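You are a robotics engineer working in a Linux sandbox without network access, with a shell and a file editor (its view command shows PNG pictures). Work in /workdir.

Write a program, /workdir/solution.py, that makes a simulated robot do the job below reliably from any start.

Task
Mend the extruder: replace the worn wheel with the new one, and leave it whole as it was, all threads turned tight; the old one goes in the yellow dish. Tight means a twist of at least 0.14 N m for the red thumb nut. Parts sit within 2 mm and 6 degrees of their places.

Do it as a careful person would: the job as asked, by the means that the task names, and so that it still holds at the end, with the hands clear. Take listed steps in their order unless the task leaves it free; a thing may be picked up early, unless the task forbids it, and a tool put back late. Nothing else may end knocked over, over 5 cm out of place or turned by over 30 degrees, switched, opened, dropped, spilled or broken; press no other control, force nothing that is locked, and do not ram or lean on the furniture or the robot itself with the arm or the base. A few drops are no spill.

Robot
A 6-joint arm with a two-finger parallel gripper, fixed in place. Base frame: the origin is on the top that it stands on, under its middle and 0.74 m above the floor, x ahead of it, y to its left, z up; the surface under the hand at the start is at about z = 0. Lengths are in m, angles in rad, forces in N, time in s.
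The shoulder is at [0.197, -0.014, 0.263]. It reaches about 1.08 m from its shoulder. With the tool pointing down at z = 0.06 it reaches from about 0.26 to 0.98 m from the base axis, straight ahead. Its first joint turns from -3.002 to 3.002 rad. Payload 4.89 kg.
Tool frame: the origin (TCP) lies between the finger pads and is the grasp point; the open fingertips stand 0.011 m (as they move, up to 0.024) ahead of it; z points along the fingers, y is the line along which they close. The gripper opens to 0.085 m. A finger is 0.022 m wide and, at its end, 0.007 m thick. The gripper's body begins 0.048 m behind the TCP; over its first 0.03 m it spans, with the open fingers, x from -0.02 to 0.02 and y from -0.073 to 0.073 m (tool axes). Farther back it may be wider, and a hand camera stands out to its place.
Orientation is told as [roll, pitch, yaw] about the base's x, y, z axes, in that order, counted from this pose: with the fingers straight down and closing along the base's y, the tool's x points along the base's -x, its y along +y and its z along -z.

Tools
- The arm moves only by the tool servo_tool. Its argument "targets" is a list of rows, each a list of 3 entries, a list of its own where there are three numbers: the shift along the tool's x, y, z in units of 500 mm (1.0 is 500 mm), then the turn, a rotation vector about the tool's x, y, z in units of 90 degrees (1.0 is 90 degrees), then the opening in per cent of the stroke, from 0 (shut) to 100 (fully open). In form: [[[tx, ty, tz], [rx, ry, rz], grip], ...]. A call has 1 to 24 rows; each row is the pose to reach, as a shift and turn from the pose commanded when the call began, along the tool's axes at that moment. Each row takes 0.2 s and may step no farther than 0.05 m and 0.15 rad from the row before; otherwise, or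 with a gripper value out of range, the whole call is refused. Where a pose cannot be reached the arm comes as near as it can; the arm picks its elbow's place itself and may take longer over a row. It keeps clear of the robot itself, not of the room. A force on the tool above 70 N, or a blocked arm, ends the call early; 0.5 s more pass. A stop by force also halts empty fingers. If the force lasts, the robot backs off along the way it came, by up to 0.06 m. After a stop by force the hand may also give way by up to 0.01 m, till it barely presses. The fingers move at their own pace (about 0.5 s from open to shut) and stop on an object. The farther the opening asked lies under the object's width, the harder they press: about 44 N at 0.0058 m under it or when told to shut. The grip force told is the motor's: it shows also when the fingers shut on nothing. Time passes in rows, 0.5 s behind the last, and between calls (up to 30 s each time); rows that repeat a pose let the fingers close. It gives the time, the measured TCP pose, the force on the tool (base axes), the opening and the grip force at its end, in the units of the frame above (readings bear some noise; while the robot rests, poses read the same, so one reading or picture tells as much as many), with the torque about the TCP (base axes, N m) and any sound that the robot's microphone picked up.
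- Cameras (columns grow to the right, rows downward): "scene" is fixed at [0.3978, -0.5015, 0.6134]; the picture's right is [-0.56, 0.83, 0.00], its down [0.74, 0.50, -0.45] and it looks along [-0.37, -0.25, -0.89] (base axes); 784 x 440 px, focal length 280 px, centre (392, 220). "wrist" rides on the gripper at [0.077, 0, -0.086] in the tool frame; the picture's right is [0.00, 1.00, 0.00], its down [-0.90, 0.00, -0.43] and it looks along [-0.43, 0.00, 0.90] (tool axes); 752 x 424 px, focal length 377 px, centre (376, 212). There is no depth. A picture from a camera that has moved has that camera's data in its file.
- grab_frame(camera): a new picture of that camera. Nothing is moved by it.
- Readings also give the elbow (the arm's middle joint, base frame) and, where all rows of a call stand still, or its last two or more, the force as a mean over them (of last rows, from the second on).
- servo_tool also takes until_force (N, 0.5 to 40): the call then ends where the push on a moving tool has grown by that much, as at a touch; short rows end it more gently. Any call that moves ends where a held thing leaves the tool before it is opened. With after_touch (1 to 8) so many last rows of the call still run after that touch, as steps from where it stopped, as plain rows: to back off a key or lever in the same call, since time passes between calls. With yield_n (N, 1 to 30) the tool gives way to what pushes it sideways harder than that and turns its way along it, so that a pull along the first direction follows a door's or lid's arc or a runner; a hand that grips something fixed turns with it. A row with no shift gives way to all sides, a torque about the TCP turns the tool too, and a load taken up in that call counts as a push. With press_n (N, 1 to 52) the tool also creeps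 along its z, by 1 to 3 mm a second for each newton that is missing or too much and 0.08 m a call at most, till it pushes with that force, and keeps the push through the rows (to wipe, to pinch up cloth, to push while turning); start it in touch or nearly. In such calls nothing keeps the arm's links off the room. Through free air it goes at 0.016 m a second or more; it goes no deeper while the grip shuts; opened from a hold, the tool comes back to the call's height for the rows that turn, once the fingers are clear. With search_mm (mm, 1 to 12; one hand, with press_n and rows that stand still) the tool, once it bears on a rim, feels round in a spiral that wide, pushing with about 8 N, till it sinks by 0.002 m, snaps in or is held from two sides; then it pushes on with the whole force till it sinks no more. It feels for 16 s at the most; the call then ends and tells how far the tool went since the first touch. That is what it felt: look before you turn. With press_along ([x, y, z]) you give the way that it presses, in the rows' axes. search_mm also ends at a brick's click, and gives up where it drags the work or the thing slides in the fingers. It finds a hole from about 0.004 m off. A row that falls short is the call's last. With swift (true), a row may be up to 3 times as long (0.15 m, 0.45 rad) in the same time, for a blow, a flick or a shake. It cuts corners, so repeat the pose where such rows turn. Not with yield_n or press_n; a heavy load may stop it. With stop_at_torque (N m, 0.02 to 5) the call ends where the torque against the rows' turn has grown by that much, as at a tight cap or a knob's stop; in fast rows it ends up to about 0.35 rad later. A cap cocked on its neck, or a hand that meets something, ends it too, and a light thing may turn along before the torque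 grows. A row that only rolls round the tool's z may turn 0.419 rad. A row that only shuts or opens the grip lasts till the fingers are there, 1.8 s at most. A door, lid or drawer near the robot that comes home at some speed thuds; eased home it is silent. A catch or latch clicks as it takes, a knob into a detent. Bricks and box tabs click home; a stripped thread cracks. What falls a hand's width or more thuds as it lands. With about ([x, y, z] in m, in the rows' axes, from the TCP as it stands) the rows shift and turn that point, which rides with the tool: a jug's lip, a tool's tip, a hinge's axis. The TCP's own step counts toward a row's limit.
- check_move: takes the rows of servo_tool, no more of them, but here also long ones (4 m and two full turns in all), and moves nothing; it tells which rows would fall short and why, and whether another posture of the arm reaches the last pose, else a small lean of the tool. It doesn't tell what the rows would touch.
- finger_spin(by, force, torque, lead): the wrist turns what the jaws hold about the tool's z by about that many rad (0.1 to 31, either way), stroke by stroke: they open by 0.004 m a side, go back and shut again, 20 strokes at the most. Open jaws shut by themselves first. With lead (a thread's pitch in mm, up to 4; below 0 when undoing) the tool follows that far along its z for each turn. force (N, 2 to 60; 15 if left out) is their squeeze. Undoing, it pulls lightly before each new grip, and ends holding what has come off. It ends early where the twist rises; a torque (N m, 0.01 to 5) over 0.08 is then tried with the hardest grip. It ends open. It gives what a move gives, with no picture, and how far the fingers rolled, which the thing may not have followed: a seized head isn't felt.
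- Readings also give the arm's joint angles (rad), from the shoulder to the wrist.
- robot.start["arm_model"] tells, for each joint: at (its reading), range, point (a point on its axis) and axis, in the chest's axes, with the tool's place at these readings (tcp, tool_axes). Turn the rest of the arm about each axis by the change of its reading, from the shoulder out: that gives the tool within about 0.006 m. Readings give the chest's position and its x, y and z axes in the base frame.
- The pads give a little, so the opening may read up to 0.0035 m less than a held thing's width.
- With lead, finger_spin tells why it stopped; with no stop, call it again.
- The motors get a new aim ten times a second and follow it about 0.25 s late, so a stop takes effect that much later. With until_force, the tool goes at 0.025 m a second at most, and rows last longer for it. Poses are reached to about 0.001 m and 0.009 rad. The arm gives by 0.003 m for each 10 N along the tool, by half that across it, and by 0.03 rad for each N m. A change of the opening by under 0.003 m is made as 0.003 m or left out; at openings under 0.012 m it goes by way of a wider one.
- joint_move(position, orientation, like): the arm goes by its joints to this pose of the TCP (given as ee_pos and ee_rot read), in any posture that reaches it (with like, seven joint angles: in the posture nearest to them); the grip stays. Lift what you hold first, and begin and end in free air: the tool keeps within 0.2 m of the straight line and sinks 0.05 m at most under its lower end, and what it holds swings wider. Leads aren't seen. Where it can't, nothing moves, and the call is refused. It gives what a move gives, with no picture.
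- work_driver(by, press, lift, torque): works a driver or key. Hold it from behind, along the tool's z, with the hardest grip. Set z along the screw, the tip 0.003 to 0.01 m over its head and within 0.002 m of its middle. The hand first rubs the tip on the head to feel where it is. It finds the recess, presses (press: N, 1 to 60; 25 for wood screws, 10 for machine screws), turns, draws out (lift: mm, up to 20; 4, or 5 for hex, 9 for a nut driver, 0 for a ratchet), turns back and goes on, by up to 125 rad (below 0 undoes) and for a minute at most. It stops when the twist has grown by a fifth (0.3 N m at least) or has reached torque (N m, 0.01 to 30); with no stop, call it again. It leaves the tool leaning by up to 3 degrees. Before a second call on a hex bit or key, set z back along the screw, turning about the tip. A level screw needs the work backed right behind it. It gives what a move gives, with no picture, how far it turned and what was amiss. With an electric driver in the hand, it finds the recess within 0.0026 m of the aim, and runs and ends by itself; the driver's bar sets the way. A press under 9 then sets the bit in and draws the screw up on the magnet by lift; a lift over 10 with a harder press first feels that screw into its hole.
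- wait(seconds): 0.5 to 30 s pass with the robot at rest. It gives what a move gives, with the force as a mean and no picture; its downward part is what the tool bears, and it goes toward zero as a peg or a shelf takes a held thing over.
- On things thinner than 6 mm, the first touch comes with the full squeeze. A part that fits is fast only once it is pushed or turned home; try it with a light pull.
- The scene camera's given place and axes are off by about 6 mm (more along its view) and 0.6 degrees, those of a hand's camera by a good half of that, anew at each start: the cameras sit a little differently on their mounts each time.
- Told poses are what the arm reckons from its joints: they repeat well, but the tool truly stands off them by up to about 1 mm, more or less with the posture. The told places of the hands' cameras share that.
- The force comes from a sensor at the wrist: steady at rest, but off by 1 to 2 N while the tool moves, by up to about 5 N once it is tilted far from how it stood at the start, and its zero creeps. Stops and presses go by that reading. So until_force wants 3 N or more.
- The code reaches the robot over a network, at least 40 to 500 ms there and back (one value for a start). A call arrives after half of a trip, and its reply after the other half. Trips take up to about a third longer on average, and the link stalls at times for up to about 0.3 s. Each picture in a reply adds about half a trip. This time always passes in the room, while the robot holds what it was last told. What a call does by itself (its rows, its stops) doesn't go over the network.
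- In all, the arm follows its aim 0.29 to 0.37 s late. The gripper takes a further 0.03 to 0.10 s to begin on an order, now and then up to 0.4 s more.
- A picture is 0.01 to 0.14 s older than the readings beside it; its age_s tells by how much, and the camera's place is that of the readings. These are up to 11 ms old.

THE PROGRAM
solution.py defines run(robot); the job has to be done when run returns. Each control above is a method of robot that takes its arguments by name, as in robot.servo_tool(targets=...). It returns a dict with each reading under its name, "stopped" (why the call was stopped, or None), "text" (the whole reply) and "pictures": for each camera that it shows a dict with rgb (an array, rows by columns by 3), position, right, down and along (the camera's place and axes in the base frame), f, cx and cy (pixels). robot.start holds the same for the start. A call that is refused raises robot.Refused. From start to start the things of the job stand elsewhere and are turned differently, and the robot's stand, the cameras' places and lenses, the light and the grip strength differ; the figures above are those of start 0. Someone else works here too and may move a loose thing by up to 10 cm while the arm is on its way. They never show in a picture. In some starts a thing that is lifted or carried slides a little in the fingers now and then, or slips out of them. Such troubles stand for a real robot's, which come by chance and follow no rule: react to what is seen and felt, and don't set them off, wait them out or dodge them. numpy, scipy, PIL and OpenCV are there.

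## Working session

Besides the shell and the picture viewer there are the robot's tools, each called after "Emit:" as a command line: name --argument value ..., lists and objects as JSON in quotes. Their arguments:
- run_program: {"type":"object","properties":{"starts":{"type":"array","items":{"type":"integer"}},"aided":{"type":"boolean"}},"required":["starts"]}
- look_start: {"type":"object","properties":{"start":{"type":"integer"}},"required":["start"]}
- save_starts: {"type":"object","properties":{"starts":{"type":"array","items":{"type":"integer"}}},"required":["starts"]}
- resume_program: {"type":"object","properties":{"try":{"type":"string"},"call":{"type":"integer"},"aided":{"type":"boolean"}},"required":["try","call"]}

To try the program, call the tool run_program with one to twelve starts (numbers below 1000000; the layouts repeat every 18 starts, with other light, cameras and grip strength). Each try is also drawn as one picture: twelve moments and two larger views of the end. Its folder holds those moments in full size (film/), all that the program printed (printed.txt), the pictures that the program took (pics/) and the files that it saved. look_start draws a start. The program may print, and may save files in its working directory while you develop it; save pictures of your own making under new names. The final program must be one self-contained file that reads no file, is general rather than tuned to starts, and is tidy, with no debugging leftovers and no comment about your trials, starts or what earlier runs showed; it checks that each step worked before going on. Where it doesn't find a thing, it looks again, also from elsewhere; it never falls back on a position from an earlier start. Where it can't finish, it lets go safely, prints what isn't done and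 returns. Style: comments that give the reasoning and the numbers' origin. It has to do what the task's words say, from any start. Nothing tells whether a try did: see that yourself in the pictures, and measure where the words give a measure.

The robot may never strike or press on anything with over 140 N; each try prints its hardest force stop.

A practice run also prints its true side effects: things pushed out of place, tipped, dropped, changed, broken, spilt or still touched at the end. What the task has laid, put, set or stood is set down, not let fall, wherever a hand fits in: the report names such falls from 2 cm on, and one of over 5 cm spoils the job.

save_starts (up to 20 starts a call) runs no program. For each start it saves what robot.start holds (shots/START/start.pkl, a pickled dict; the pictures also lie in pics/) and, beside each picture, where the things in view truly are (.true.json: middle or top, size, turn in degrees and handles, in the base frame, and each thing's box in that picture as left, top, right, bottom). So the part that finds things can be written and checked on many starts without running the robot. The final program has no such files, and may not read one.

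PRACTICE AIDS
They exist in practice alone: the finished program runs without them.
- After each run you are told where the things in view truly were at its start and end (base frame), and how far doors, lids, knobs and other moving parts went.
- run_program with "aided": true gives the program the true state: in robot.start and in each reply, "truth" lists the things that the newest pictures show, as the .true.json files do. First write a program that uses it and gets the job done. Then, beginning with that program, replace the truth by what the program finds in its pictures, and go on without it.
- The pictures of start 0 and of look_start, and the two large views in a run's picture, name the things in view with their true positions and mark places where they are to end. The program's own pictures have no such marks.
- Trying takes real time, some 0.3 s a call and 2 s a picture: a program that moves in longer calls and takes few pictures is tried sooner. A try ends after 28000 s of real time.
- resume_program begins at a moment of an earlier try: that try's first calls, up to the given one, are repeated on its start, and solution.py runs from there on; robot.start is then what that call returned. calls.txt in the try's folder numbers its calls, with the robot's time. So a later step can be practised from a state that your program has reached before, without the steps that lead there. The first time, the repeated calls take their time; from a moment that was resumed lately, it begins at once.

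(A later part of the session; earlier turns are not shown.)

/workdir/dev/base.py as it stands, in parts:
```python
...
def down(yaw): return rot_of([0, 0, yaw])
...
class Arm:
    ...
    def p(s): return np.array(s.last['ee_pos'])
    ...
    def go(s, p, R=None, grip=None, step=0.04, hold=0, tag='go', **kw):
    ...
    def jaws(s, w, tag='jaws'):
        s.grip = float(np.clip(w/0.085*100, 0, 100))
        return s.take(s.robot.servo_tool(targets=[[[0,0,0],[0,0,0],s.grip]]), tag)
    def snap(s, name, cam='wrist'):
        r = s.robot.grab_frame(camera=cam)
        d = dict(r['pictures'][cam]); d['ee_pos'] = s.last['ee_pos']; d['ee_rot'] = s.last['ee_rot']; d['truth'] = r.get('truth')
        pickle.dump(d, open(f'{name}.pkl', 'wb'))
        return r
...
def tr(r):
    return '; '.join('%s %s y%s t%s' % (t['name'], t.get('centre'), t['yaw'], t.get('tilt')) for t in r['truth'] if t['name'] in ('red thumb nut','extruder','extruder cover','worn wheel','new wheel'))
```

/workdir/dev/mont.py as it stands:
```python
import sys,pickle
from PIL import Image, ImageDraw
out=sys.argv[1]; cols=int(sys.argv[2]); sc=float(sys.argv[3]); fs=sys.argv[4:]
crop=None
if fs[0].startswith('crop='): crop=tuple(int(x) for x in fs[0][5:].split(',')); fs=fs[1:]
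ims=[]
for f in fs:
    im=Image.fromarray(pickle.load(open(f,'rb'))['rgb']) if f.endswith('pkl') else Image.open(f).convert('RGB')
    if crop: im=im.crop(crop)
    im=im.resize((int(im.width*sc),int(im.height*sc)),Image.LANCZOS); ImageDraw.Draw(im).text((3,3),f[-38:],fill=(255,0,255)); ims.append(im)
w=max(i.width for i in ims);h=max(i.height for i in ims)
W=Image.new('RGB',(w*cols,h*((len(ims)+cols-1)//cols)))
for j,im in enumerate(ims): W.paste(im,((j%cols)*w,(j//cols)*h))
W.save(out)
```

```bash
cd /workdir; head -14 runs/006_start0/printed.txt | cut -c1-300; python3 dev/mont.py pics/m.png 3 0.85 runs/006_start0/d{0,1,2,3,4,5,6,7,8}.pkl; python3 dev/mont.py pics/m2.png 2 3.2 crop=226,100,526,350 runs/006_start0/d{6,7,9}.pkl;  python3 dev/mont.py pics/m3.png 2 3.2 crop=226,0,526,250 runs/006_start0/d{5,8}.pkl
```

```text
## go | t: 427.7 | ee_pos: [0.2492, -0.4898, 0.1046] | ee_rot: [-0.004, -0.004, -1.553] | wrist_force: [0.2, -0.4, 0.9] | mean force: [0.05, -0.26, 0.97] | torque: [0.06, 0.03, -0.01] | gripper_width: 0.0642 | finger_force: 0.0 | STOP: None
## jaws | t: 429.4 | ee_pos: [0.2492, -0.4898, 0.1048] | ee_rot: [-0.004, -0.004, -1.553] | wrist_force: [0.0, -0.4, 1.0] | mean force: [-0.11, -0.24, 1.22] | torque: [0.03, 0.0, 0.0] | gripper_width: 0.046 | finger_force: 43.0 | STOP: None
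new wheel [0.33, -0.337, 0.017] y-132.0 t0; extruder cover [0.249, -0.49, 0.088] y-90.0 t0; red thumb nut [0.19, -0.309, 0.016] y-102.0 t0; extruder [0.25, -0.491, 0.056] y-90.0 t0
## go | t: 432.2 | ee_pos: [0.2505, -0.4905, 0.1288] | ee_rot: [0.0, 0.007, -1.554] | wrist_force: [0.1, -0.3, -0.1] | mean force: [0.2, -0.25, 0.03] | torque: [0.03, 0.0, 0.01] | gripper_width: 0.046 | finger_force: 43.4 | STOP: None
new wheel [0.33, -0.337, 0.017] y-132.0 t0; extruder cover [0.25, -0.491, 0.112] y-90.0 t1; red thumb nut [0.19, -0.309, 0.016] y-102.0 t0; extruder [0.25, -0.491, 0.056] y-90.0 t0
## go | t: 433.4 | ee_pos: [0.2499, -0.4891, 0.1605] | ee_rot: [0.002, -0.002, -1.562] | wrist_force: [-0.4, -0.6, -0.7] | torque: [0.06, -0.06, -0.01] | gripper_width: 0.046 | finger_force: 43.4 | STOP: None
## go | t: 435.6 | ee_pos: [0.2523, -0.7403, 0.1607] | ee_rot: [-0.002, -0.005, -1.563] | wrist_force: [0.5, 0.1, -0.2] | torque: [-0.02, 0.08, 0.01] | gripper_width: 0.046 | finger_force: 43.3 | STOP: None
## go | t: 436.9 | ee_pos: [0.2541, -0.7395, 0.0447] | ee_rot: [-0.003, 0.002, -1.555] | wrist_force: [-0.2, -0.5, 0.4] | torque: [0.06, -0.04, 0.0] | gripper_width: 0.046 | finger_force: 43.6 | STOP: None
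## go | t: 438.7 | ee_pos: [0.2532, -0.7399, 0.0343] | ee_rot: [-0.002, 0.0, -1.555] | wrist_force: [-0.3, 0.0, 1.5] | torque: [0.02, -0.06, 0.02] | gripper_width: 0.046 | finger_force: 43.4 | STOP: stopped in row 6: the force on the tool changed by as much as was asked; the commanded pose now lies 
new wheel [0.33, -0.337, 0.017] y-132.0 t0; extruder cover [0.253, -0.74, 0.014] y-89.0 t0; red thumb nut [0.19, -0.309, 0.016] y-102.0 t0; extruder [0.25, -0.491, 0.056] y-90.0 t0
## jaws | t: 440.1 | ee_pos: [0.2532, -0.7399, 0.0342] | ee_rot: [-0.002, 0.0, -1.555] | wrist_force: [-0.4, -0.1, 1.0] | mean force: [-0.23, -0.2, 0.99] | torque: [0.01, -0.07, 0.01] | gripper_width: 0.0654 | finger_force: 0.1 | STOP: None
## go | t: 441.2 | ee_pos: [0.2526, -0.7402, 0.0909] | ee_rot: [0.005, 0.003, -1.564] | wrist_force: [0.5, -1.0, -0.1] | torque: [0.12, 0.06, 0.0] | gripper_width: 0.0654 | finger_force: 0.0 | STOP: None
## go | t: 442.5 | ee_pos: [0.2534, -0.7399, 0.1594] | ee_rot: [-0.002, 0.0, -1.555] | wrist_force: [0.1, -0.5, -0.6] | torque: [0.07, 0.0, -0.01] | gripper_width: 0.0851 | finger_force: 0.1 | STOP: None
## go | t: 445.0 | ee_pos: [0.2503, -0.49, 0.1397] | ee_rot: [-0.002, 0.0, -1.555] | wrist_force: [0.2, -0.9, 0.8] | mean force: [0.0, -0.34, 0.93] | torque: [0.11, 0.03, -0.01] | gripper_width: 0.0851 | finger_force: 0.1 | STOP: None
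```

View /workdir/pics/m.png

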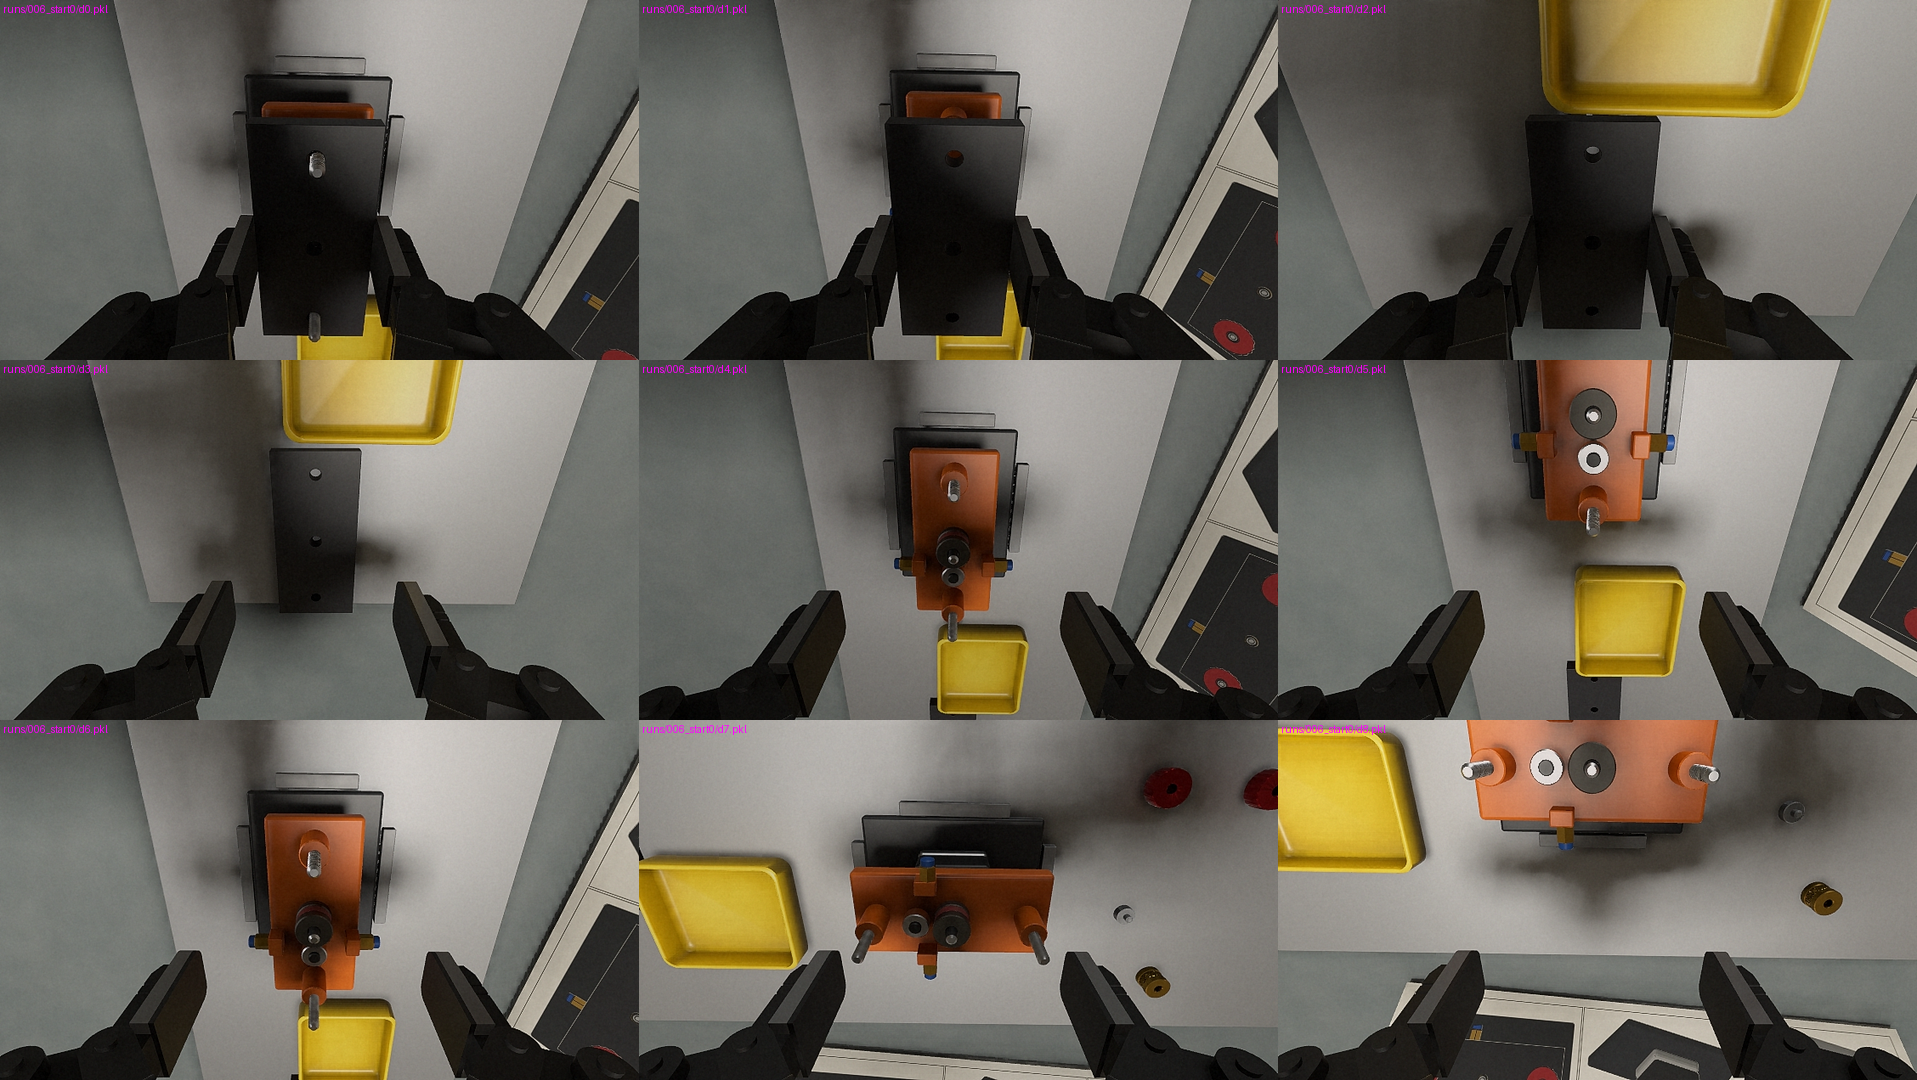

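View /workdir/pics/m2.png

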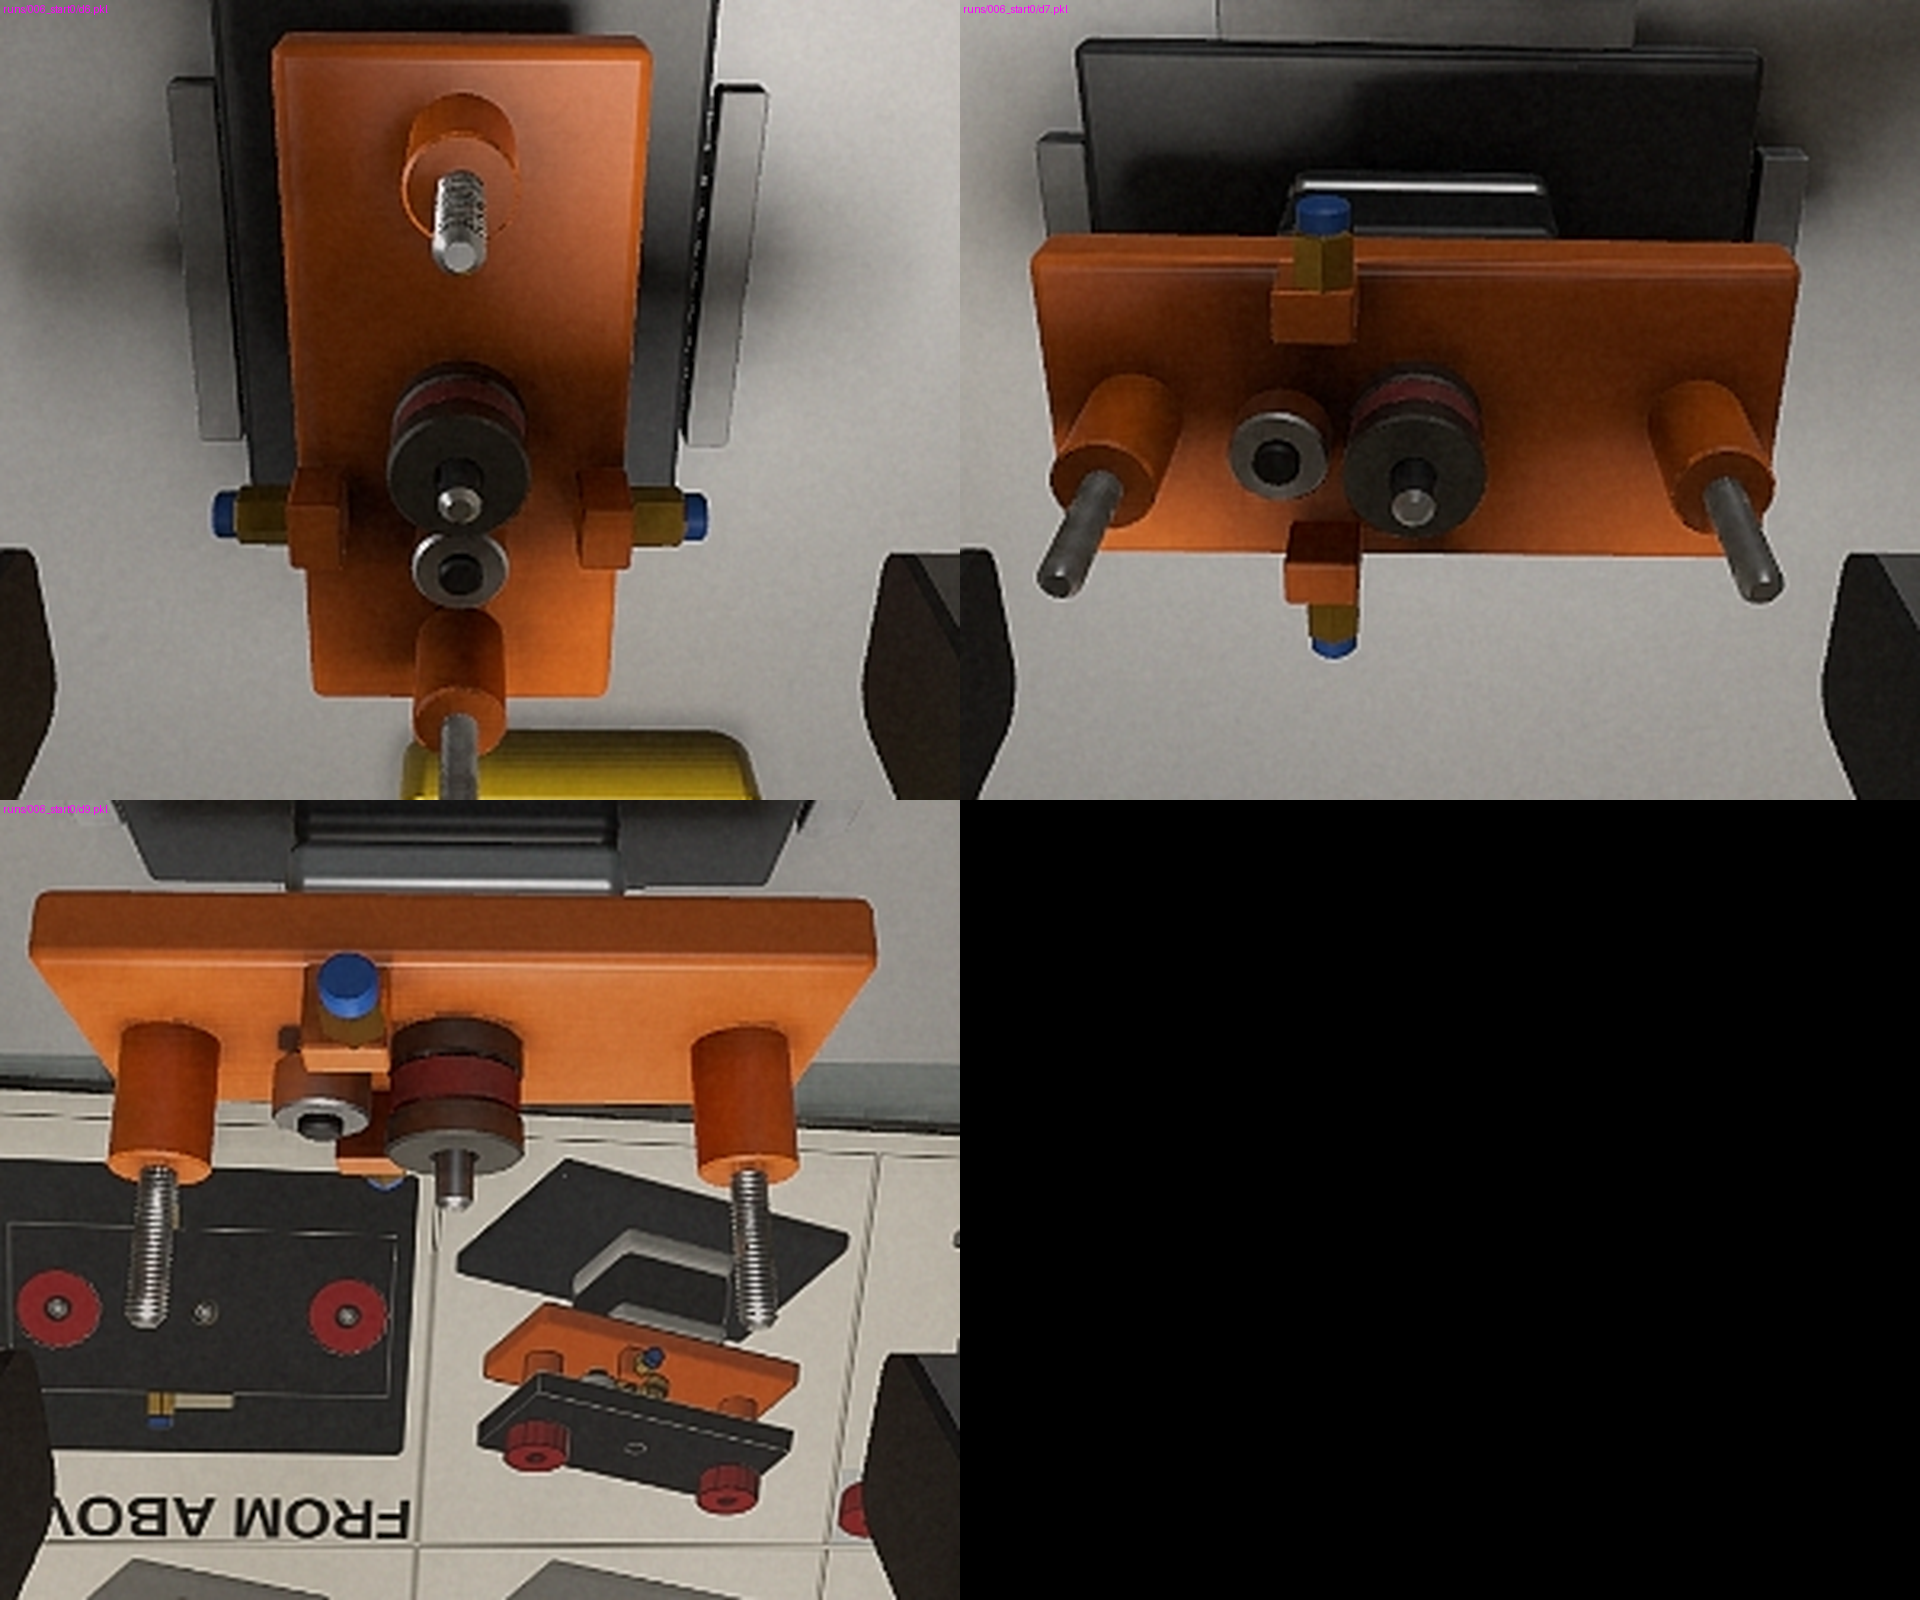

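```bash
cd /workdir; cat > dev/lay.py <<'EOF'
import pickle,json,os,numpy as np
for i in range(18):
    if not os.path.exists(f'shots/{i}'): continue
    s=pickle.load(open(f'shots/{i}/start.pkl','rb'))
    T={}
    for c in ('scene','wrist'):
        for t in json.load(open(f'shots/{i}/pics/000_{c}.true.json'))['things']: T[t['name']]=t
    c=T['extruder cover']; C=np.array(c['centre'][:2]); y=np.radians(c['yaw']); M=np.array([[np.cos(y),np.sin(y)],[-np.sin(y),np.cos(y)]])
    L=lambda p: np.round(M@(np.array(p[:2])-C),3)
    lf=T.get('extruder leaflet')
    print(i,'q',np.round(s['arm_model']['at'],2),'ax',s['arm_model']['point'][0],s['chest position'],'| axis',L([0.06,0]),'wheel',L(T['new wheel']['centre']),'dish',L(T['feed scrap']['top']),T['feed scrap']['yaw']-c['yaw'],'leaf',None if lf is None else (L(lf['centre']),lf['yaw']-c['yaw']))
EOF
python3 dev/lay.py
```

```text
0 q [-1.67  0.08  0.    1.69  1.77  1.57 -1.67] ax [0.06, 0.0, 0.0] [-0.0001, -0.0, 0.2628] | axis [-0.49 -0.19] wheel [-0.153  0.08 ] dish [0.15  0.025] 0.0 leaf None
1 q [-0.68  0.21  0.    1.57  1.78  1.57 -0.68] ax [0.06, 0.0, 0.0] [-0.0002, 0.0002, 0.2631] | axis [-0.398  0.158] wheel [-0.123  0.062] dish [0.15  0.025] 0.0 leaf None
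2 q [0.82 0.21 0.   1.6  1.81 1.57 0.82] ax [0.06, 0.0, 0.0] [0.0, 0.0, 0.2629] | axis [-0.397  0.257] wheel [0.004 0.087] dish [0.151 0.025] 0.0 leaf (array([-0.013,  0.279]), 0.0)
3 q [-0.61 -0.09  0.    1.95  1.86  1.57 -0.61] ax [0.06, 0.0, 0.0] [0.0001, 0.0001, 0.2627] | axis [-0.348  0.208] wheel [0.098 0.028] dish [-0.025  0.099] -89.0 leaf None
4 q [-0.76  0.19  0.    1.75  1.95  1.57 -0.76] ax [0.06, 0.0, 0.0] [-0.0001, -0.0001, 0.263] | axis [-0.49 -0.19] wheel [-0.157  0.051] dish [0.15  0.025] 0.0 leaf (array([-0.035,  0.287]), 4.0)
5 q [-0.15  0.14  0.    1.66  1.8   1.57 -0.15] ax [0.06, 0.0, 0.0] [-0.0001, 0.0, 0.2629] | axis [-0.33  0.3 ] wheel [-0.129  0.09 ] dish [-0.052  0.103] 161.0 leaf (array([-0.018,  0.288]), 6.0)
6 q [-1.13 -0.23  0.    1.98  1.75  1.57 -1.14] ax [0.06, 0.0, 0.0] [-0.0, 0.0002, 0.263] | axis [-0.49 -0.19] wheel [-0.173  0.068] dish [0.117 0.054] 186.0 leaf (array([0.005, 0.283]), 9.0)
7 q [-1.14  0.31  0.    1.66  1.97  1.57 -1.14] ax [0.06, 0.0, 0.0] [0.0001, -0.0001, 0.2629] | axis [-0.49 -0.19] wheel [-0.123  0.074] dish [0.119 0.033] 85.0 leaf (array([0.064, 0.289]), -4.0)
8 q [-0.64 -0.01  0.    2.06  2.05  1.57 -0.64] ax [0.06, 0.0, 0.0] [0.0, -0.0, 0.263] | axis [-0.448  0.258] wheel [0.06 0.08] dish [0.15  0.025] 0.0 leaf None
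9 q [-0.42 -0.09  0.    2.08  1.99  1.57 -0.42] ax [0.06, 0.0, 0.0] [0.0002, -0.0, 0.263] | axis [-0.448  0.207] wheel [-0.186  0.009] dish [0.151 0.025] 0.0 leaf None
10 q [0.25 0.26 0.   1.51 1.77 1.57 0.25] ax [0.06, 0.0, 0.0] [-0.0001, 0.0, 0.263] | axis [-0.397  0.257] wheel [0.076 0.08 ] dish [0.151 0.025] 0.0 leaf (array([-0.031,  0.273]), 5.0)
11 q [ 0.52 -0.08  0.    2.01  1.93  1.57  0.52] ax [0.06, 0.0, 0.0] [0.0001, 0.0001, 0.2631] | axis [-0.448  0.258] wheel [-0.107  0.117] dish [0.15  0.025] 0.0 leaf (array([0.071, 0.276]), -3.0)
13 q [-0.48 -0.19  0.    2.2   2.01  1.57 -0.48] ax [0.06, 0.0, 0.0] [-0.0001, -0.0002, 0.2631] | axis [-0.448  0.258] wheel [-0.104  0.076] dish [0.15  0.025] 0.0 leaf None
14 q [ 0.67 -0.18  0.    2.04  1.86  1.57  0.67] ax [0.06, 0.0, 0.0] [-0.0, -0.0002, 0.2629] | axis [-0.448  0.207] wheel [-0.145  0.104] dish [0.151 0.025] 0.0 leaf (array([0.086, 0.293]), 4.0)
15 q [0.43 0.14 0.   1.75 1.89 1.57 0.43] ax [0.06, 0.0, 0.0] [0.0001, -0.0001, 0.2631] | axis [-0.397  0.257] wheel [-0.189  0.071] dish [0.132 0.028] -170.0 leaf (array([0.037, 0.308]), -2.0)
16 q [0.34 0.11 0.   1.7  1.81 1.57 0.34] ax [0.06, 0.0, 0.0] [0.0001, -0.0002, 0.263] | axis [-0.398  0.158] wheel [-0.089  0.086] dish [0.149 0.025] 0.0 leaf (array([0.025, 0.281]), 9.0)
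17 q [0.8  0.33 0.   1.65 1.97 1.57 0.8 ] ax [0.06, 0.0, 0.0] [0.0, -0.0001, 0.2629] | axis [-0.448  0.258] wheel [-0.072  0.123] dish [0.15  0.025] 0.0 leaf (array([-0.04 ,  0.276]), -5.0)
```

Emit:
look_start --start 10

```text
t: 0.0
ee_pos: [0.6037, 0.2769, 0.3528]
ee_rot: [0.0, 0.0, 0.002]
wrist_force: [0.0, -0.4, 0.1]
torque: [0.07, 0.01, 0.0]
gripper_width: 0.0852
finger_force: 0.0
joint angles: [0.25, 0.265, 0.0, 1.506, 1.772, 1.571, 0.248]
elbow: [0.1659, 0.034, 0.6729]
chest position: [-0.0001, 0.0, 0.263]
chest axes: [[1.0, 0.0, 0.0], [0.0, 1.0, 0.0], [0.0, 0.0, 1.0]]
pictures: runs/007_start10/pics/000_scene.png, runs/007_start10/pics/000_wrist.png
```

View /workdir/runs/007_start10/pics/000_scene.png

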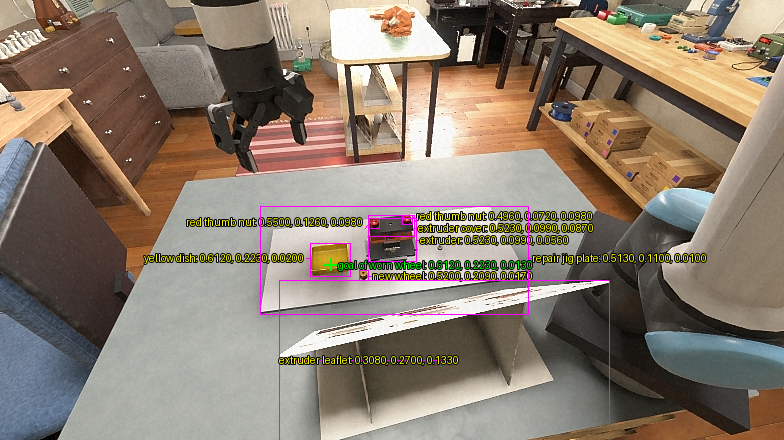

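Emit:
save_starts --starts '[18,19,20,21,22,23,24,25,26,27,28,29,31,32,33,34,35]'

```text
shots/18: start.pkl, pics/000_scene.true.json, pics/000_wrist.true.json
shots/19: start.pkl, pics/000_scene.true.json, pics/000_wrist.true.json
shots/20: start.pkl, pics/000_scene.true.json, pics/000_wrist.true.json
shots/21: start.pkl, pics/000_scene.true.json, pics/000_wrist.true.json
shots/22: start.pkl, pics/000_scene.true.json, pics/000_wrist.true.json
shots/23: start.pkl, pics/000_scene.true.json, pics/000_wrist.true.json
shots/24: start.pkl, pics/000_scene.true.json, pics/000_wrist.true.json
shots/25: start.pkl, pics/000_scene.true.json, pics/000_wrist.true.json
shots/26: start.pkl, pics/000_scene.true.json, pics/000_wrist.true.json
shots/27: start.pkl, pics/000_scene.true.json, pics/000_wrist.true.json
shots/28: start.pkl, pics/000_scene.true.json, pics/000_wrist.true.json
shots/29: start.pkl, pics/000_scene.true.json, pics/000_wrist.true.json
shots/31: start.pkl, pics/000_scene.true.json, pics/000_wrist.true.json
shots/32: start.pkl, pics/000_scene.true.json, pics/000_wrist.true.json
shots/33: start.pkl, pics/000_scene.true.json, pics/000_wrist.true.json
shots/34: start.pkl, pics/000_scene.true.json, pics/000_wrist.true.json
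shots/35: start.pkl, pics/000_scene.true.json, pics/000_wrist.true.json
```

```bash
cd /workdir; sed -i 's/range(18)/list(range(18,36))/' dev/lay.py; python3 dev/lay.py | cut -d'|' -f2; python3 -c "
import pickle,numpy as np
s=pickle.load(open('shots/10/start.pkl','rb'));c=s['pictures']['scene']
def back(u,v,z):
    d=c['along']+c['right']*(u-c['cx'])/c['f']+c['down']*(v-c['cy'])/c['f']; return c['position']+d*(z-c['position'][2])/d[2]
print(back(608,282,0.265),back(280,358,0.265), back(552,380,0.002))
print(s['arm_model']['point'])
def proj(p):
    d=np.array(p)-c['position']; z=d@c['along']; return c['cx']+c['f']*d@c['right']/z, c['cy']+c['f']*d@c['down']/z
for o in (0,0.07,0.138,0.2):
  print(o,proj([0.06-o*np.sin(.25),o*np.cos(.25),0.263]))
for i in list(range(12))+list(range(18,30)):
    s=pickle.load(open(f'shots/{i}/start.pkl','rb'));print(i,s['ee_pos'],s['pictures']['scene']['position'],s['pictures']['scene']['f'],s['pictures']['wrist']['f'],s['pictures']['wrist']['rgb'].shape)
"
```

```text
 axis [-0.49 -0.19] wheel [-0.153  0.08 ] dish [0.15  0.025] 0.0 leaf (array([-0.052,  0.285]), -6.0)
 axis [-0.398  0.158] wheel [-0.123  0.062] dish [0.15  0.025] 0.0 leaf (array([-0.062,  0.293]), -4.0)
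 axis [-0.397  0.257] wheel [0.004 0.087] dish [0.151 0.025] 0.0 leaf (array([-0.013,  0.279]), 0.0)
 axis [-0.348  0.208] wheel [0.098 0.028] dish [-0.025  0.099] -89.0 leaf (array([0.088, 0.286]), 9.0)
 axis [-0.49 -0.19] wheel [-0.157  0.051] dish [0.15  0.025] 0.0 leaf None
 axis [-0.33  0.3 ] wheel [-0.129  0.09 ] dish [-0.052  0.103] 161.0 leaf (array([-0.018,  0.288]), 6.0)
 axis [-0.49 -0.19] wheel [-0.173  0.068] dish [0.117 0.054] 186.0 leaf None
 axis [-0.49 -0.19] wheel [-0.123  0.074] dish [0.119 0.033] 85.0 leaf None
 axis [-0.448  0.258] wheel [0.06 0.08] dish [0.15  0.025] 0.0 leaf (array([0.083, 0.278]), 3.0)
 axis [-0.448  0.207] wheel [-0.186  0.009] dish [0.15  0.024] 0.0 leaf (array([-0.021,  0.291]), -6.0)
 axis [-0.397  0.257] wheel [0.076 0.08 ] dish [0.151 0.025] 0.0 leaf (array([-0.031,  0.273]), 5.0)
 axis [-0.448  0.258] wheel [-0.107  0.117] dish [0.15  0.025] 0.0 leaf (array([0.071, 0.276]), -3.0)
 axis [-0.448  0.258] wheel [-0.104  0.076] dish [0.15  0.025] 0.0 leaf (array([0.066, 0.263]), 3.0)
 axis [-0.448  0.207] wheel [-0.145  0.104] dish [0.151 0.025] 0.0 leaf None
 axis [-0.397  0.257] wheel [-0.189  0.071] dish [0.132 0.028] -170.0 leaf None
 axis [-0.398  0.158] wheel [-0.089  0.086] dish [0.15  0.025] 0.0 leaf None
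 axis [-0.448  0.258] wheel [-0.072  0.123] dish [0.15  0.025] 0.0 leaf (array([-0.04 ,  0.276]), -5.0)
[0.13436446 0.13681325 0.265     ] [0.40263182 0.46261652 0.265     ] [0.10610236 0.16142777 0.002     ]
[[0.06, 0.0, 0.0], [0.0259, 0.1337, 0.0], [0.0259, 0.1337, 0.0], [0.1661, 0.0343, 0.4102], [0.5383, 0.1292, 0.3319], [0.5069, 0.2523, 0.3319], [0.6037, 0.277, 0.2319]]
0 (np.float64(681.607391831191), np.float64(245.7981795338925))
0.07 (np.float64(693.3926096879944), np.float64(282.8555778141762))
0.138 (np.float64(707.6368048329464), np.float64(327.6449757771373))
0.2 (np.float64(723.9799602373803), np.float64(379.03433712263427))
0 [0.143, -0.5278, 0.367] [ 0.3978 -0.5015  0.6134] 279.5 377.2 (424, 752, 3)
1 [0.5888, -0.2532, 0.3575] [0.3996 0.4959 0.6144] 288.4 377.2 (424, 752, 3)
2 [0.3489, 0.5088, 0.3458] [0.0552 0.4998 0.616 ] 306.2 377.2 (424, 752, 3)
3 [0.4946, -0.1424, 0.3312] [0.2197 0.496  0.6143] 315.1 377.2 (424, 752, 3)
4 [0.5467, -0.2812, 0.2938] [ 0.223  -0.5008  0.6137] 310.8 377.2 (424, 752, 3)
5 [0.6153, 0.0504, 0.3534] [ 0.4029 -0.4979  0.6139] 271.1 377.2 (424, 752, 3)
6 [0.346, -0.2968, 0.3641] [ 0.0538 -0.6483  0.6146] 362.5 377.2 (424, 752, 3)
7 [0.4273, -0.4823, 0.2749] [ 0.0505 -0.6484  0.773 ] 361.4 377.2 (424, 752, 3)
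8 [0.4963, -0.1562, 0.2674] [0.0541 0.4986 0.6146] 342.0 377.2 (424, 752, 3)
9 [0.4987, -0.0475, 0.2836] [0.0523 0.4974 0.7739] 315.7 377.2 (424, 752, 3)
10 [0.6037, 0.2769, 0.3528] [0.2225 0.4966 0.6145] 310.8 377.2 (424, 752, 3)
11 [0.3708, 0.3307, 0.3054] [0.3992 0.498  0.6132] 323.7 377.2 (424, 752, 3)
18 [0.3955, -0.2279, 0.3054] [ 0.2215 -0.4979  0.6134] 264.5 377.2 (424, 752, 3)
19 [0.5351, 0.1047, 0.2813] [0.2228 0.4991 0.7736] 315.9 377.2 (424, 752, 3)
20 [0.4598, 0.1656, 0.2918] [0.2193 0.4956 0.6149] 282.3 377.2 (424, 752, 3)
21 [0.3904, 0.3105, 0.2968] [0.2212 0.6473 0.6136] 296.1 377.2 (424, 752, 3)
22 [0.0896, -0.485, 0.3223] [ 0.3967 -0.5009  0.6139] 289.8 377.2 (424, 752, 3)
23 [0.6218, 0.0774, 0.2928] [ 0.3994 -0.4956  0.6148] 299.9 377.2 (424, 752, 3)
24 [-0.188, -0.7528, 0.3635] [ 0.2187 -0.5013  0.7731] 245.7 377.2 (424, 752, 3)
25 [0.0053, -0.623, 0.3577] [ 0.3976 -0.4996  0.7733] 316.9 377.2 (424, 752, 3)
26 [0.371, 0.3496, 0.3004] [0.402  0.6489 0.7732] 307.0 377.2 (424, 752, 3)
27 [0.5621, 0.2992, 0.3076] [0.0507 0.4957 0.7747] 308.4 377.2 (424, 752, 3)
28 [0.6041, 0.2769, 0.3535] [0.3992 0.4958 0.6147] 308.5 377.2 (424, 752, 3)
29 [0.4519, 0.0422, 0.3361] [0.2225 0.6452 0.6162] 359.5 377.2 (424, 752, 3)
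```

```bash
cd /workdir; cat >> dev/base.py <<'EOF'
def fine(a, p, R, tol=0.0003, tag='fine'):
    for i in range(5):
        a.go(p, R, hold=2, tag=None)
        e = np.array(p) - a.p
        if np.hypot(*e[:2]) < tol and abs(e[2]) < 0.0007: break
    print('fine', i, np.round(e*1000,1), a.last['ee_rot'])
EOF
cat > dev/e6.py <<'EOF'
def run(robot):
    a = Arm(robot); a.grip = 35
    C = np.array([0.2495, -0.491, 0]); yaw = np.radians(-89.8)
    ex = np.array([np.cos(yaw), np.sin(yaw), 0]); ey = np.array([-ex[1], ex[0], 0]); Z = np.array([0,0,1.])
    R = down(yaw)
    # heights by touch
    a.go(C + Z*0.14, R)
    a.jaws(0.034)
    fine(a, C + Z*0.115, R)
    a.go(C + Z*0.09, R, step=0.002, until_force=4, tag='block'); a.snap('d0')
    a.go(C + Z*0.115, R)
    fine(a, C + Z*0.115 - ex*0.008, R)
    a.go(C + Z*0.08 - ex*0.008, R, step=0.002, until_force=4, tag='plate'); a.snap('d1')
    a.go(C + Z*0.115 - ex*0.008, R)
    a.jaws(0.026)
    fine(a, C + Z*0.115 - ex*0.004, R)
    a.go(C + Z*0.095 - ex*0.004, R, step=0.002, until_force=4, tag='grip'); a.snap('d2')
    a.jaws(0.0); print(tr(a.snap('d3')))
    a.go(a.p + Z*0.03, R, step=0.003, until_force=8); print(tr(a.snap('d4')))
    a.go(C + Z*0.15, R)
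    D = np.array([0.275, -0.64, 0])
    a.go(D + Z*0.15, R)
    a.go(D + Z*0.06, R)
    a.go(D + Z*0.03, R, step=0.003, until_force=4); print(tr(a.snap('d5')))
    a.jaws(0.03)
    a.go(D + Z*0.16, R); print(tr(a.snap('d6')))
    W = np.array([0.33, -0.337, 0])
    a.go(W + Z*0.16, R)
    fine(a, W + Z*0.06, R); a.snap('d7')
    fine(a, W + Z*0.0395, R)
    a.jaws(0.0); print(tr(a.snap('d8')))
    a.go(W + Z*0.15, R)
    fine(a, C + Z*0.13, R); print(tr(a.snap('d9')))
    a.go(C + Z*0.09, R, step=0.002, until_force=5); print(tr(a.snap('d10')))
EOF
cat dev/base.py dev/e6.py > solution.py; cat runs/006_start0/calls.txt | tail -1
```

```text
85 460.1 s servo_tool
```

Emit:
resume_program --try "006_start0" --call 85 --aided true

```text
start 0: the program ran to its end; ended at 531 s after 54 calls; force stops 0; side effects: feed wheel is still touched; picture: runs/009_start0/film.png
truly, at the start (base frame, m): new wheel middle [0.33, -0.337, 0.017], turned -132.0 degrees; extruder cover middle [0.25, -0.49, 0.087], turned -90.0 degrees; red thumb nut middle [0.25, -0.452, 0.098], turned -90.0 degrees; red thumb nut middle [0.25, -0.528, 0.098], turned -90.0 degrees; feed scrap top [0.275, -0.64, 0.013], turned -90.0 degrees; extruder middle [0.25, -0.49, 0.056], turned -90.0 degrees; repair jig plate middle [0.265, -0.49, 0.01], turned -90.0 degrees; yellow dish middle [0.275, -0.64, 0.02], turned -90.0 degrees
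truly, at the end (base frame, m): new wheel middle [0.249, -0.491, 0.089], turned -132.0 degrees; extruder cover middle [0.253, -0.74, 0.014], turned -90.0 degrees; red thumb nut middle [0.19, -0.309, 0.016], turned -102.0 degrees; worn wheel middle [0.249, -0.491, 0.073], turned -87.0 degrees; feed scrap top [0.275, -0.64, 0.013], turned -90.0 degrees; extruder middle [0.25, -0.491, 0.056], turned -90.0 degrees; repair jig plate middle [0.265, -0.49, 0.01], turned -90.0 degrees; yellow dish middle [0.275, -0.64, 0.02], turned -90.0 degrees; extruder leaflet middle [0.535, -0.438, 0.133], turned -96.0 degrees
[-0.002, -0.007, -1.574] | wrist_force: [-0.3, 0.0, 0.6] | mean force: [-0.11, -0.25, 0.8] | torque: [0.0, -0.05, -0.01] | gripper_width: 0.03 | finger_force: 0.0 | STOP: None
## go | t: 506.4 | ee_pos: [0.2751, -0.6405, 0.1597] | ee_rot: [0.0, 0.005, -1.566] | wrist_force: [-0.8, -0.8, 0.2] | torque: [0.11, -0.14, -0.01] | gripper_width: 0.03 | finger_force: 0.1 | STOP: None
new wheel [0.33, -0.337, 0.017] y-132.0 t0; extruder cover [0.253, -0.74, 0.014] y-90.0 t0; red thumb nut [0.19, -0.369, 0.016] y-87.0 t0; red thumb nut [0.19, -0.309, 0.016] y-102.0 t0; extruder [0.25, -0.491, 0.056] y-90.0 t0
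## go | t: 509.0 | ee_pos: [0.3293, -0.3369, 0.1608] | ee_rot: [0.0, -0.004, -1.566] | wrist_force: [0.0, -0.8, 0.4] | torque: [0.11, -0.02, 0.0] | gripper_width: 0.03 | finger_force: 0.0 | STOP: None
fine 4 [ 0.2 -1.   0.4] [0.0, 0.0, -1.566]
fine 0 [-0.2  0.2  0.1] [0.0, 0.0, -1.566]
## jaws | t: 518.7 | ee_pos: [0.3302, -0.3371, 0.0395] | ee_rot: [0.0, 0.002, -1.566] | wrist_force: [-0.3, -0.6, 0.9] | mean force: [-0.18, -0.32, 1.2] | torque: [0.08, -0.03, 0.0] | gripper_width: 0.0179 | finger_force: 44.0 | STOP: None
new wheel [0.33, -0.337, 0.017] y-132.0 t0; extruder cover [0.253, -0.74, 0.014] y-90.0 t0; red thumb nut [0.19, -0.369, 0.016] y-87.0 t0; red thumb nut [0.19, -0.309, 0.016] y-102.0 t0; extruder [0.25, -0.491, 0.056] y-90.0 t0
## go | t: 520.2 | ee_pos: [0.3296, -0.3372, 0.1509] | ee_rot: [0.0, 0.0, -1.566] | wrist_force: [-0.6, -0.5, -0.5] | torque: [0.05, -0.11, 0.0] | gripper_width: 0.0179 | finger_force: 43.8 | STOP: None
fine 4 [0.9 0.1 0.2] [0.0, 0.0, -1.566]
new wheel [0.248, -0.491, 0.107] y-132.0 t0; extruder cover [0.253, -0.74, 0.014] y-90.0 t0; red thumb nut [0.19, -0.369, 0.016] y-87.0 t0; red thumb nut [0.19, -0.309, 0.016] y-102.0 t0; worn wheel [0.25, -0.491, 0.073] y-88.0 t0; extruder [0.25, -0.491, 0.056] y-90.0 t0
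## go | t: 531.0 | ee_pos: [0.2497, -0.4909, 0.1114] | ee_rot: [0.0, 0.0, -1.566] | wrist_force: [-0.4, -0.2, 0.6] | torque: [0.01, -0.09, 0.03] | gripper_width: 0.0179 | finger_force: 44.1 | STOP: stopped in row 12: the force on the tool changed by as much as was asked; the commanded pose now lies on the row's line, as far along as the tool got
new wheel [0.249, -0.491, 0.089] y-132.0 t0; extruder cover [0.253, -0.74, 0.014] y-90.0 t0; red thumb nut [0.19, -0.369, 0.016] y-87.0 t0; red thumb nut [0.19, -0.309, 0.016] y-102.0 t0; worn wheel [0.249, -0.491, 0.073] y-87.0 t0; extruder [0.25, -0.491, 0.056] y-90.0 t0
```

```bash
cd /workdir; cat runs/009_start0/printed.txt | sed 's/| torque[^|]*|/|/; s/extruder cover[^;]*;//; s/red thumb[^;]*;//g' | cut -c1-230 | head -28; python3 dev/mont.py pics/m.png 3 2 crop=226,130,526,380 runs/009_start0/d{0,1,2,3,4,7,8,9,10}.pkl
```

```text
## go | t: 463.5 | ee_pos: [0.2492, -0.491, 0.1391] | ee_rot: [0.0, 0.0, -1.567] | wrist_force: [0.1, -0.3, 0.5] | gripper_width: 0.03 | finger_force: 0.1 | STOP: None
## jaws | t: 464.4 | ee_pos: [0.2492, -0.491, 0.1391] | ee_rot: [0.0, 0.0, -1.565] | wrist_force: [-0.3, -0.3, 0.8] | mean force: [-0.02, -0.48, 0.53] | gripper_width: 0.0338 | finger_force: 0.2 | STOP: None
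fine 4 [-0.4  0.4 -0.1] [0.0, 0.0, -1.565]
## block | t: 473.9 | ee_pos: [0.2488, -0.491, 0.0993] | ee_rot: [0.0, 0.0, -1.565] | wrist_force: [0.0, -0.8, 1.3] | gripper_width: 0.0338 | finger_force: 0.0 | STOP: stopped in row 11: the force on the tool changed by as much as
## go | t: 475.1 | ee_pos: [0.2497, -0.4904, 0.115] | ee_rot: [0.0, 0.002, -1.574] | wrist_force: [0.3, -0.8, 0.1] | gripper_width: 0.0338 | finger_force: 0.0 | STOP: None
fine 4 [-0.6 -0.2 -0.6] [0.0, 0.002, -1.565]
## plate | t: 485.6 | ee_pos: [0.2496, -0.4835, 0.0881] | ee_rot: [0.0, 0.002, -1.565] | wrist_force: [-0.2, -0.5, 0.9] | gripper_width: 0.0338 | finger_force: 0.0 | STOP: stopped in row 16: the force on the tool changed by as muc
## go | t: 486.7 | ee_pos: [0.249, -0.4831, 0.1152] | ee_rot: [-0.007, -0.003, -1.566] | wrist_force: [-0.7, -0.5, 0.1] | gripper_width: 0.0338 | finger_force: 0.0 | STOP: None
## jaws | t: 487.8 | ee_pos: [0.249, -0.4829, 0.1153] | ee_rot: [-0.007, -0.003, -1.566] | wrist_force: [-0.3, -0.2, 0.6] | mean force: [-0.27, -0.45, 0.2] | gripper_width: 0.0258 | finger_force: 0.0 | STOP: None
fine 1 [ 0.1  0.1 -0.4] [0.0, 0.002, -1.566]
## grip | t: 493.2 | ee_pos: [0.2494, -0.4872, 0.0994] | ee_rot: [0.005, -0.005, -1.566] | wrist_force: [0.0, -0.1, 0.0] | gripper_width: 0.0258 | finger_force: 0.0 | STOP: stopped in row 10: the force on the tool changed by as mu
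## jaws | t: 494.6 | ee_pos: [0.2495, -0.4872, 0.0997] | ee_rot: [0.005, -0.005, -1.566] | wrist_force: [0.6, -0.3, 0.8] | mean force: [0.19, -0.13, 0.74] | gripper_width: 0.0179 | finger_force: 43.4 | STOP: None
new wheel [0.33, -0.337, 0.017] y-132.0 t0;    worn wheel [0.249, -0.491, 0.073] y-89.0 t0; extruder [0.25, -0.491, 0.056] y-90.0 t0
## go | t: 496.7 | ee_pos: [0.2496, -0.4873, 0.1139] | ee_rot: [0.007, -0.007, -1.566] | wrist_force: [-0.1, -0.5, 0.1] | gripper_width: 0.0 | finger_force: 33.5 | STOP: stopped in row 6: the held thing left the tool; the commande
new wheel [0.33, -0.337, 0.017] y-132.0 t0;    worn wheel [0.25, -0.491, 0.073] y-88.0 t0; extruder [0.25, -0.491, 0.056] y-90.0 t0
## go | t: 497.8 | ee_pos: [0.2496, -0.4907, 0.1497] | ee_rot: [0.002, 0.0, -1.566] | wrist_force: [-0.1, -0.3, 0.4] | gripper_width: 0.0 | finger_force: 33.5 | STOP: None
## go | t: 499.3 | ee_pos: [0.2758, -0.6406, 0.1501] | ee_rot: [0.0, 0.005, -1.566] | wrist_force: [-0.5, -0.7, 0.6] | gripper_width: 0.0 | finger_force: 34.5 | STOP: None
## go | t: 500.7 | ee_pos: [0.274, -0.6394, 0.0595] | ee_rot: [-0.002, -0.004, -1.566] | wrist_force: [-0.4, -0.8, 1.1] | gripper_width: 0.0 | finger_force: 33.6 | STOP: None
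## go | t: 503.3 | ee_pos: [0.2743, -0.6404, 0.0372] | ee_rot: [-0.002, -0.005, -1.566] | wrist_force: [0.1, -0.6, 1.1] | gripper_width: 0.0 | finger_force: 33.5 | STOP: stopped in row 10: the force on the tool changed by as much 
new wheel [0.33, -0.337, 0.017] y-132.0 t0;    extruder [0.25, -0.491, 0.056] y-90.0 t0
## jaws | t: 504.9 | ee_pos: [0.2743, -0.6403, 0.0372] | ee_rot: [-0.002, -0.007, -1.574] | wrist_force: [-0.3, 0.0, 0.6] | mean force: [-0.11, -0.25, 0.8] | gripper_width: 0.03 | finger_force: 0.0 | STOP: None
## go | t: 506.4 | ee_pos: [0.2751, -0.6405, 0.1597] | ee_rot: [0.0, 0.005, -1.566] | wrist_force: [-0.8, -0.8, 0.2] | gripper_width: 0.03 | finger_force: 0.1 | STOP: None
new wheel [0.33, -0.337, 0.017] y-132.0 t0;    extruder [0.25, -0.491, 0.056] y-90.0 t0
## go | t: 509.0 | ee_pos: [0.3293, -0.3369, 0.1608] | ee_rot: [0.0, -0.004, -1.566] | wrist_force: [0.0, -0.8, 0.4] | gripper_width: 0.03 | finger_force: 0.0 | STOP: None
fine 4 [ 0.2 -1.   0.4] [0.0, 0.0, -1.566]
fine 0 [-0.2  0.2  0.1] [0.0, 0.0, -1.566]
## jaws | t: 518.7 | ee_pos: [0.3302, -0.3371, 0.0395] | ee_rot: [0.0, 0.002, -1.566] | wrist_force: [-0.3, -0.6, 0.9] | mean force: [-0.18, -0.32, 1.2] | gripper_width: 0.0179 | finger_force: 44.0 | STOP: None
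new wheel [0.33, -0.337, 0.017] y-132.0 t0;    extruder [0.25, -0.491, 0.056] y-90.0 t0
```

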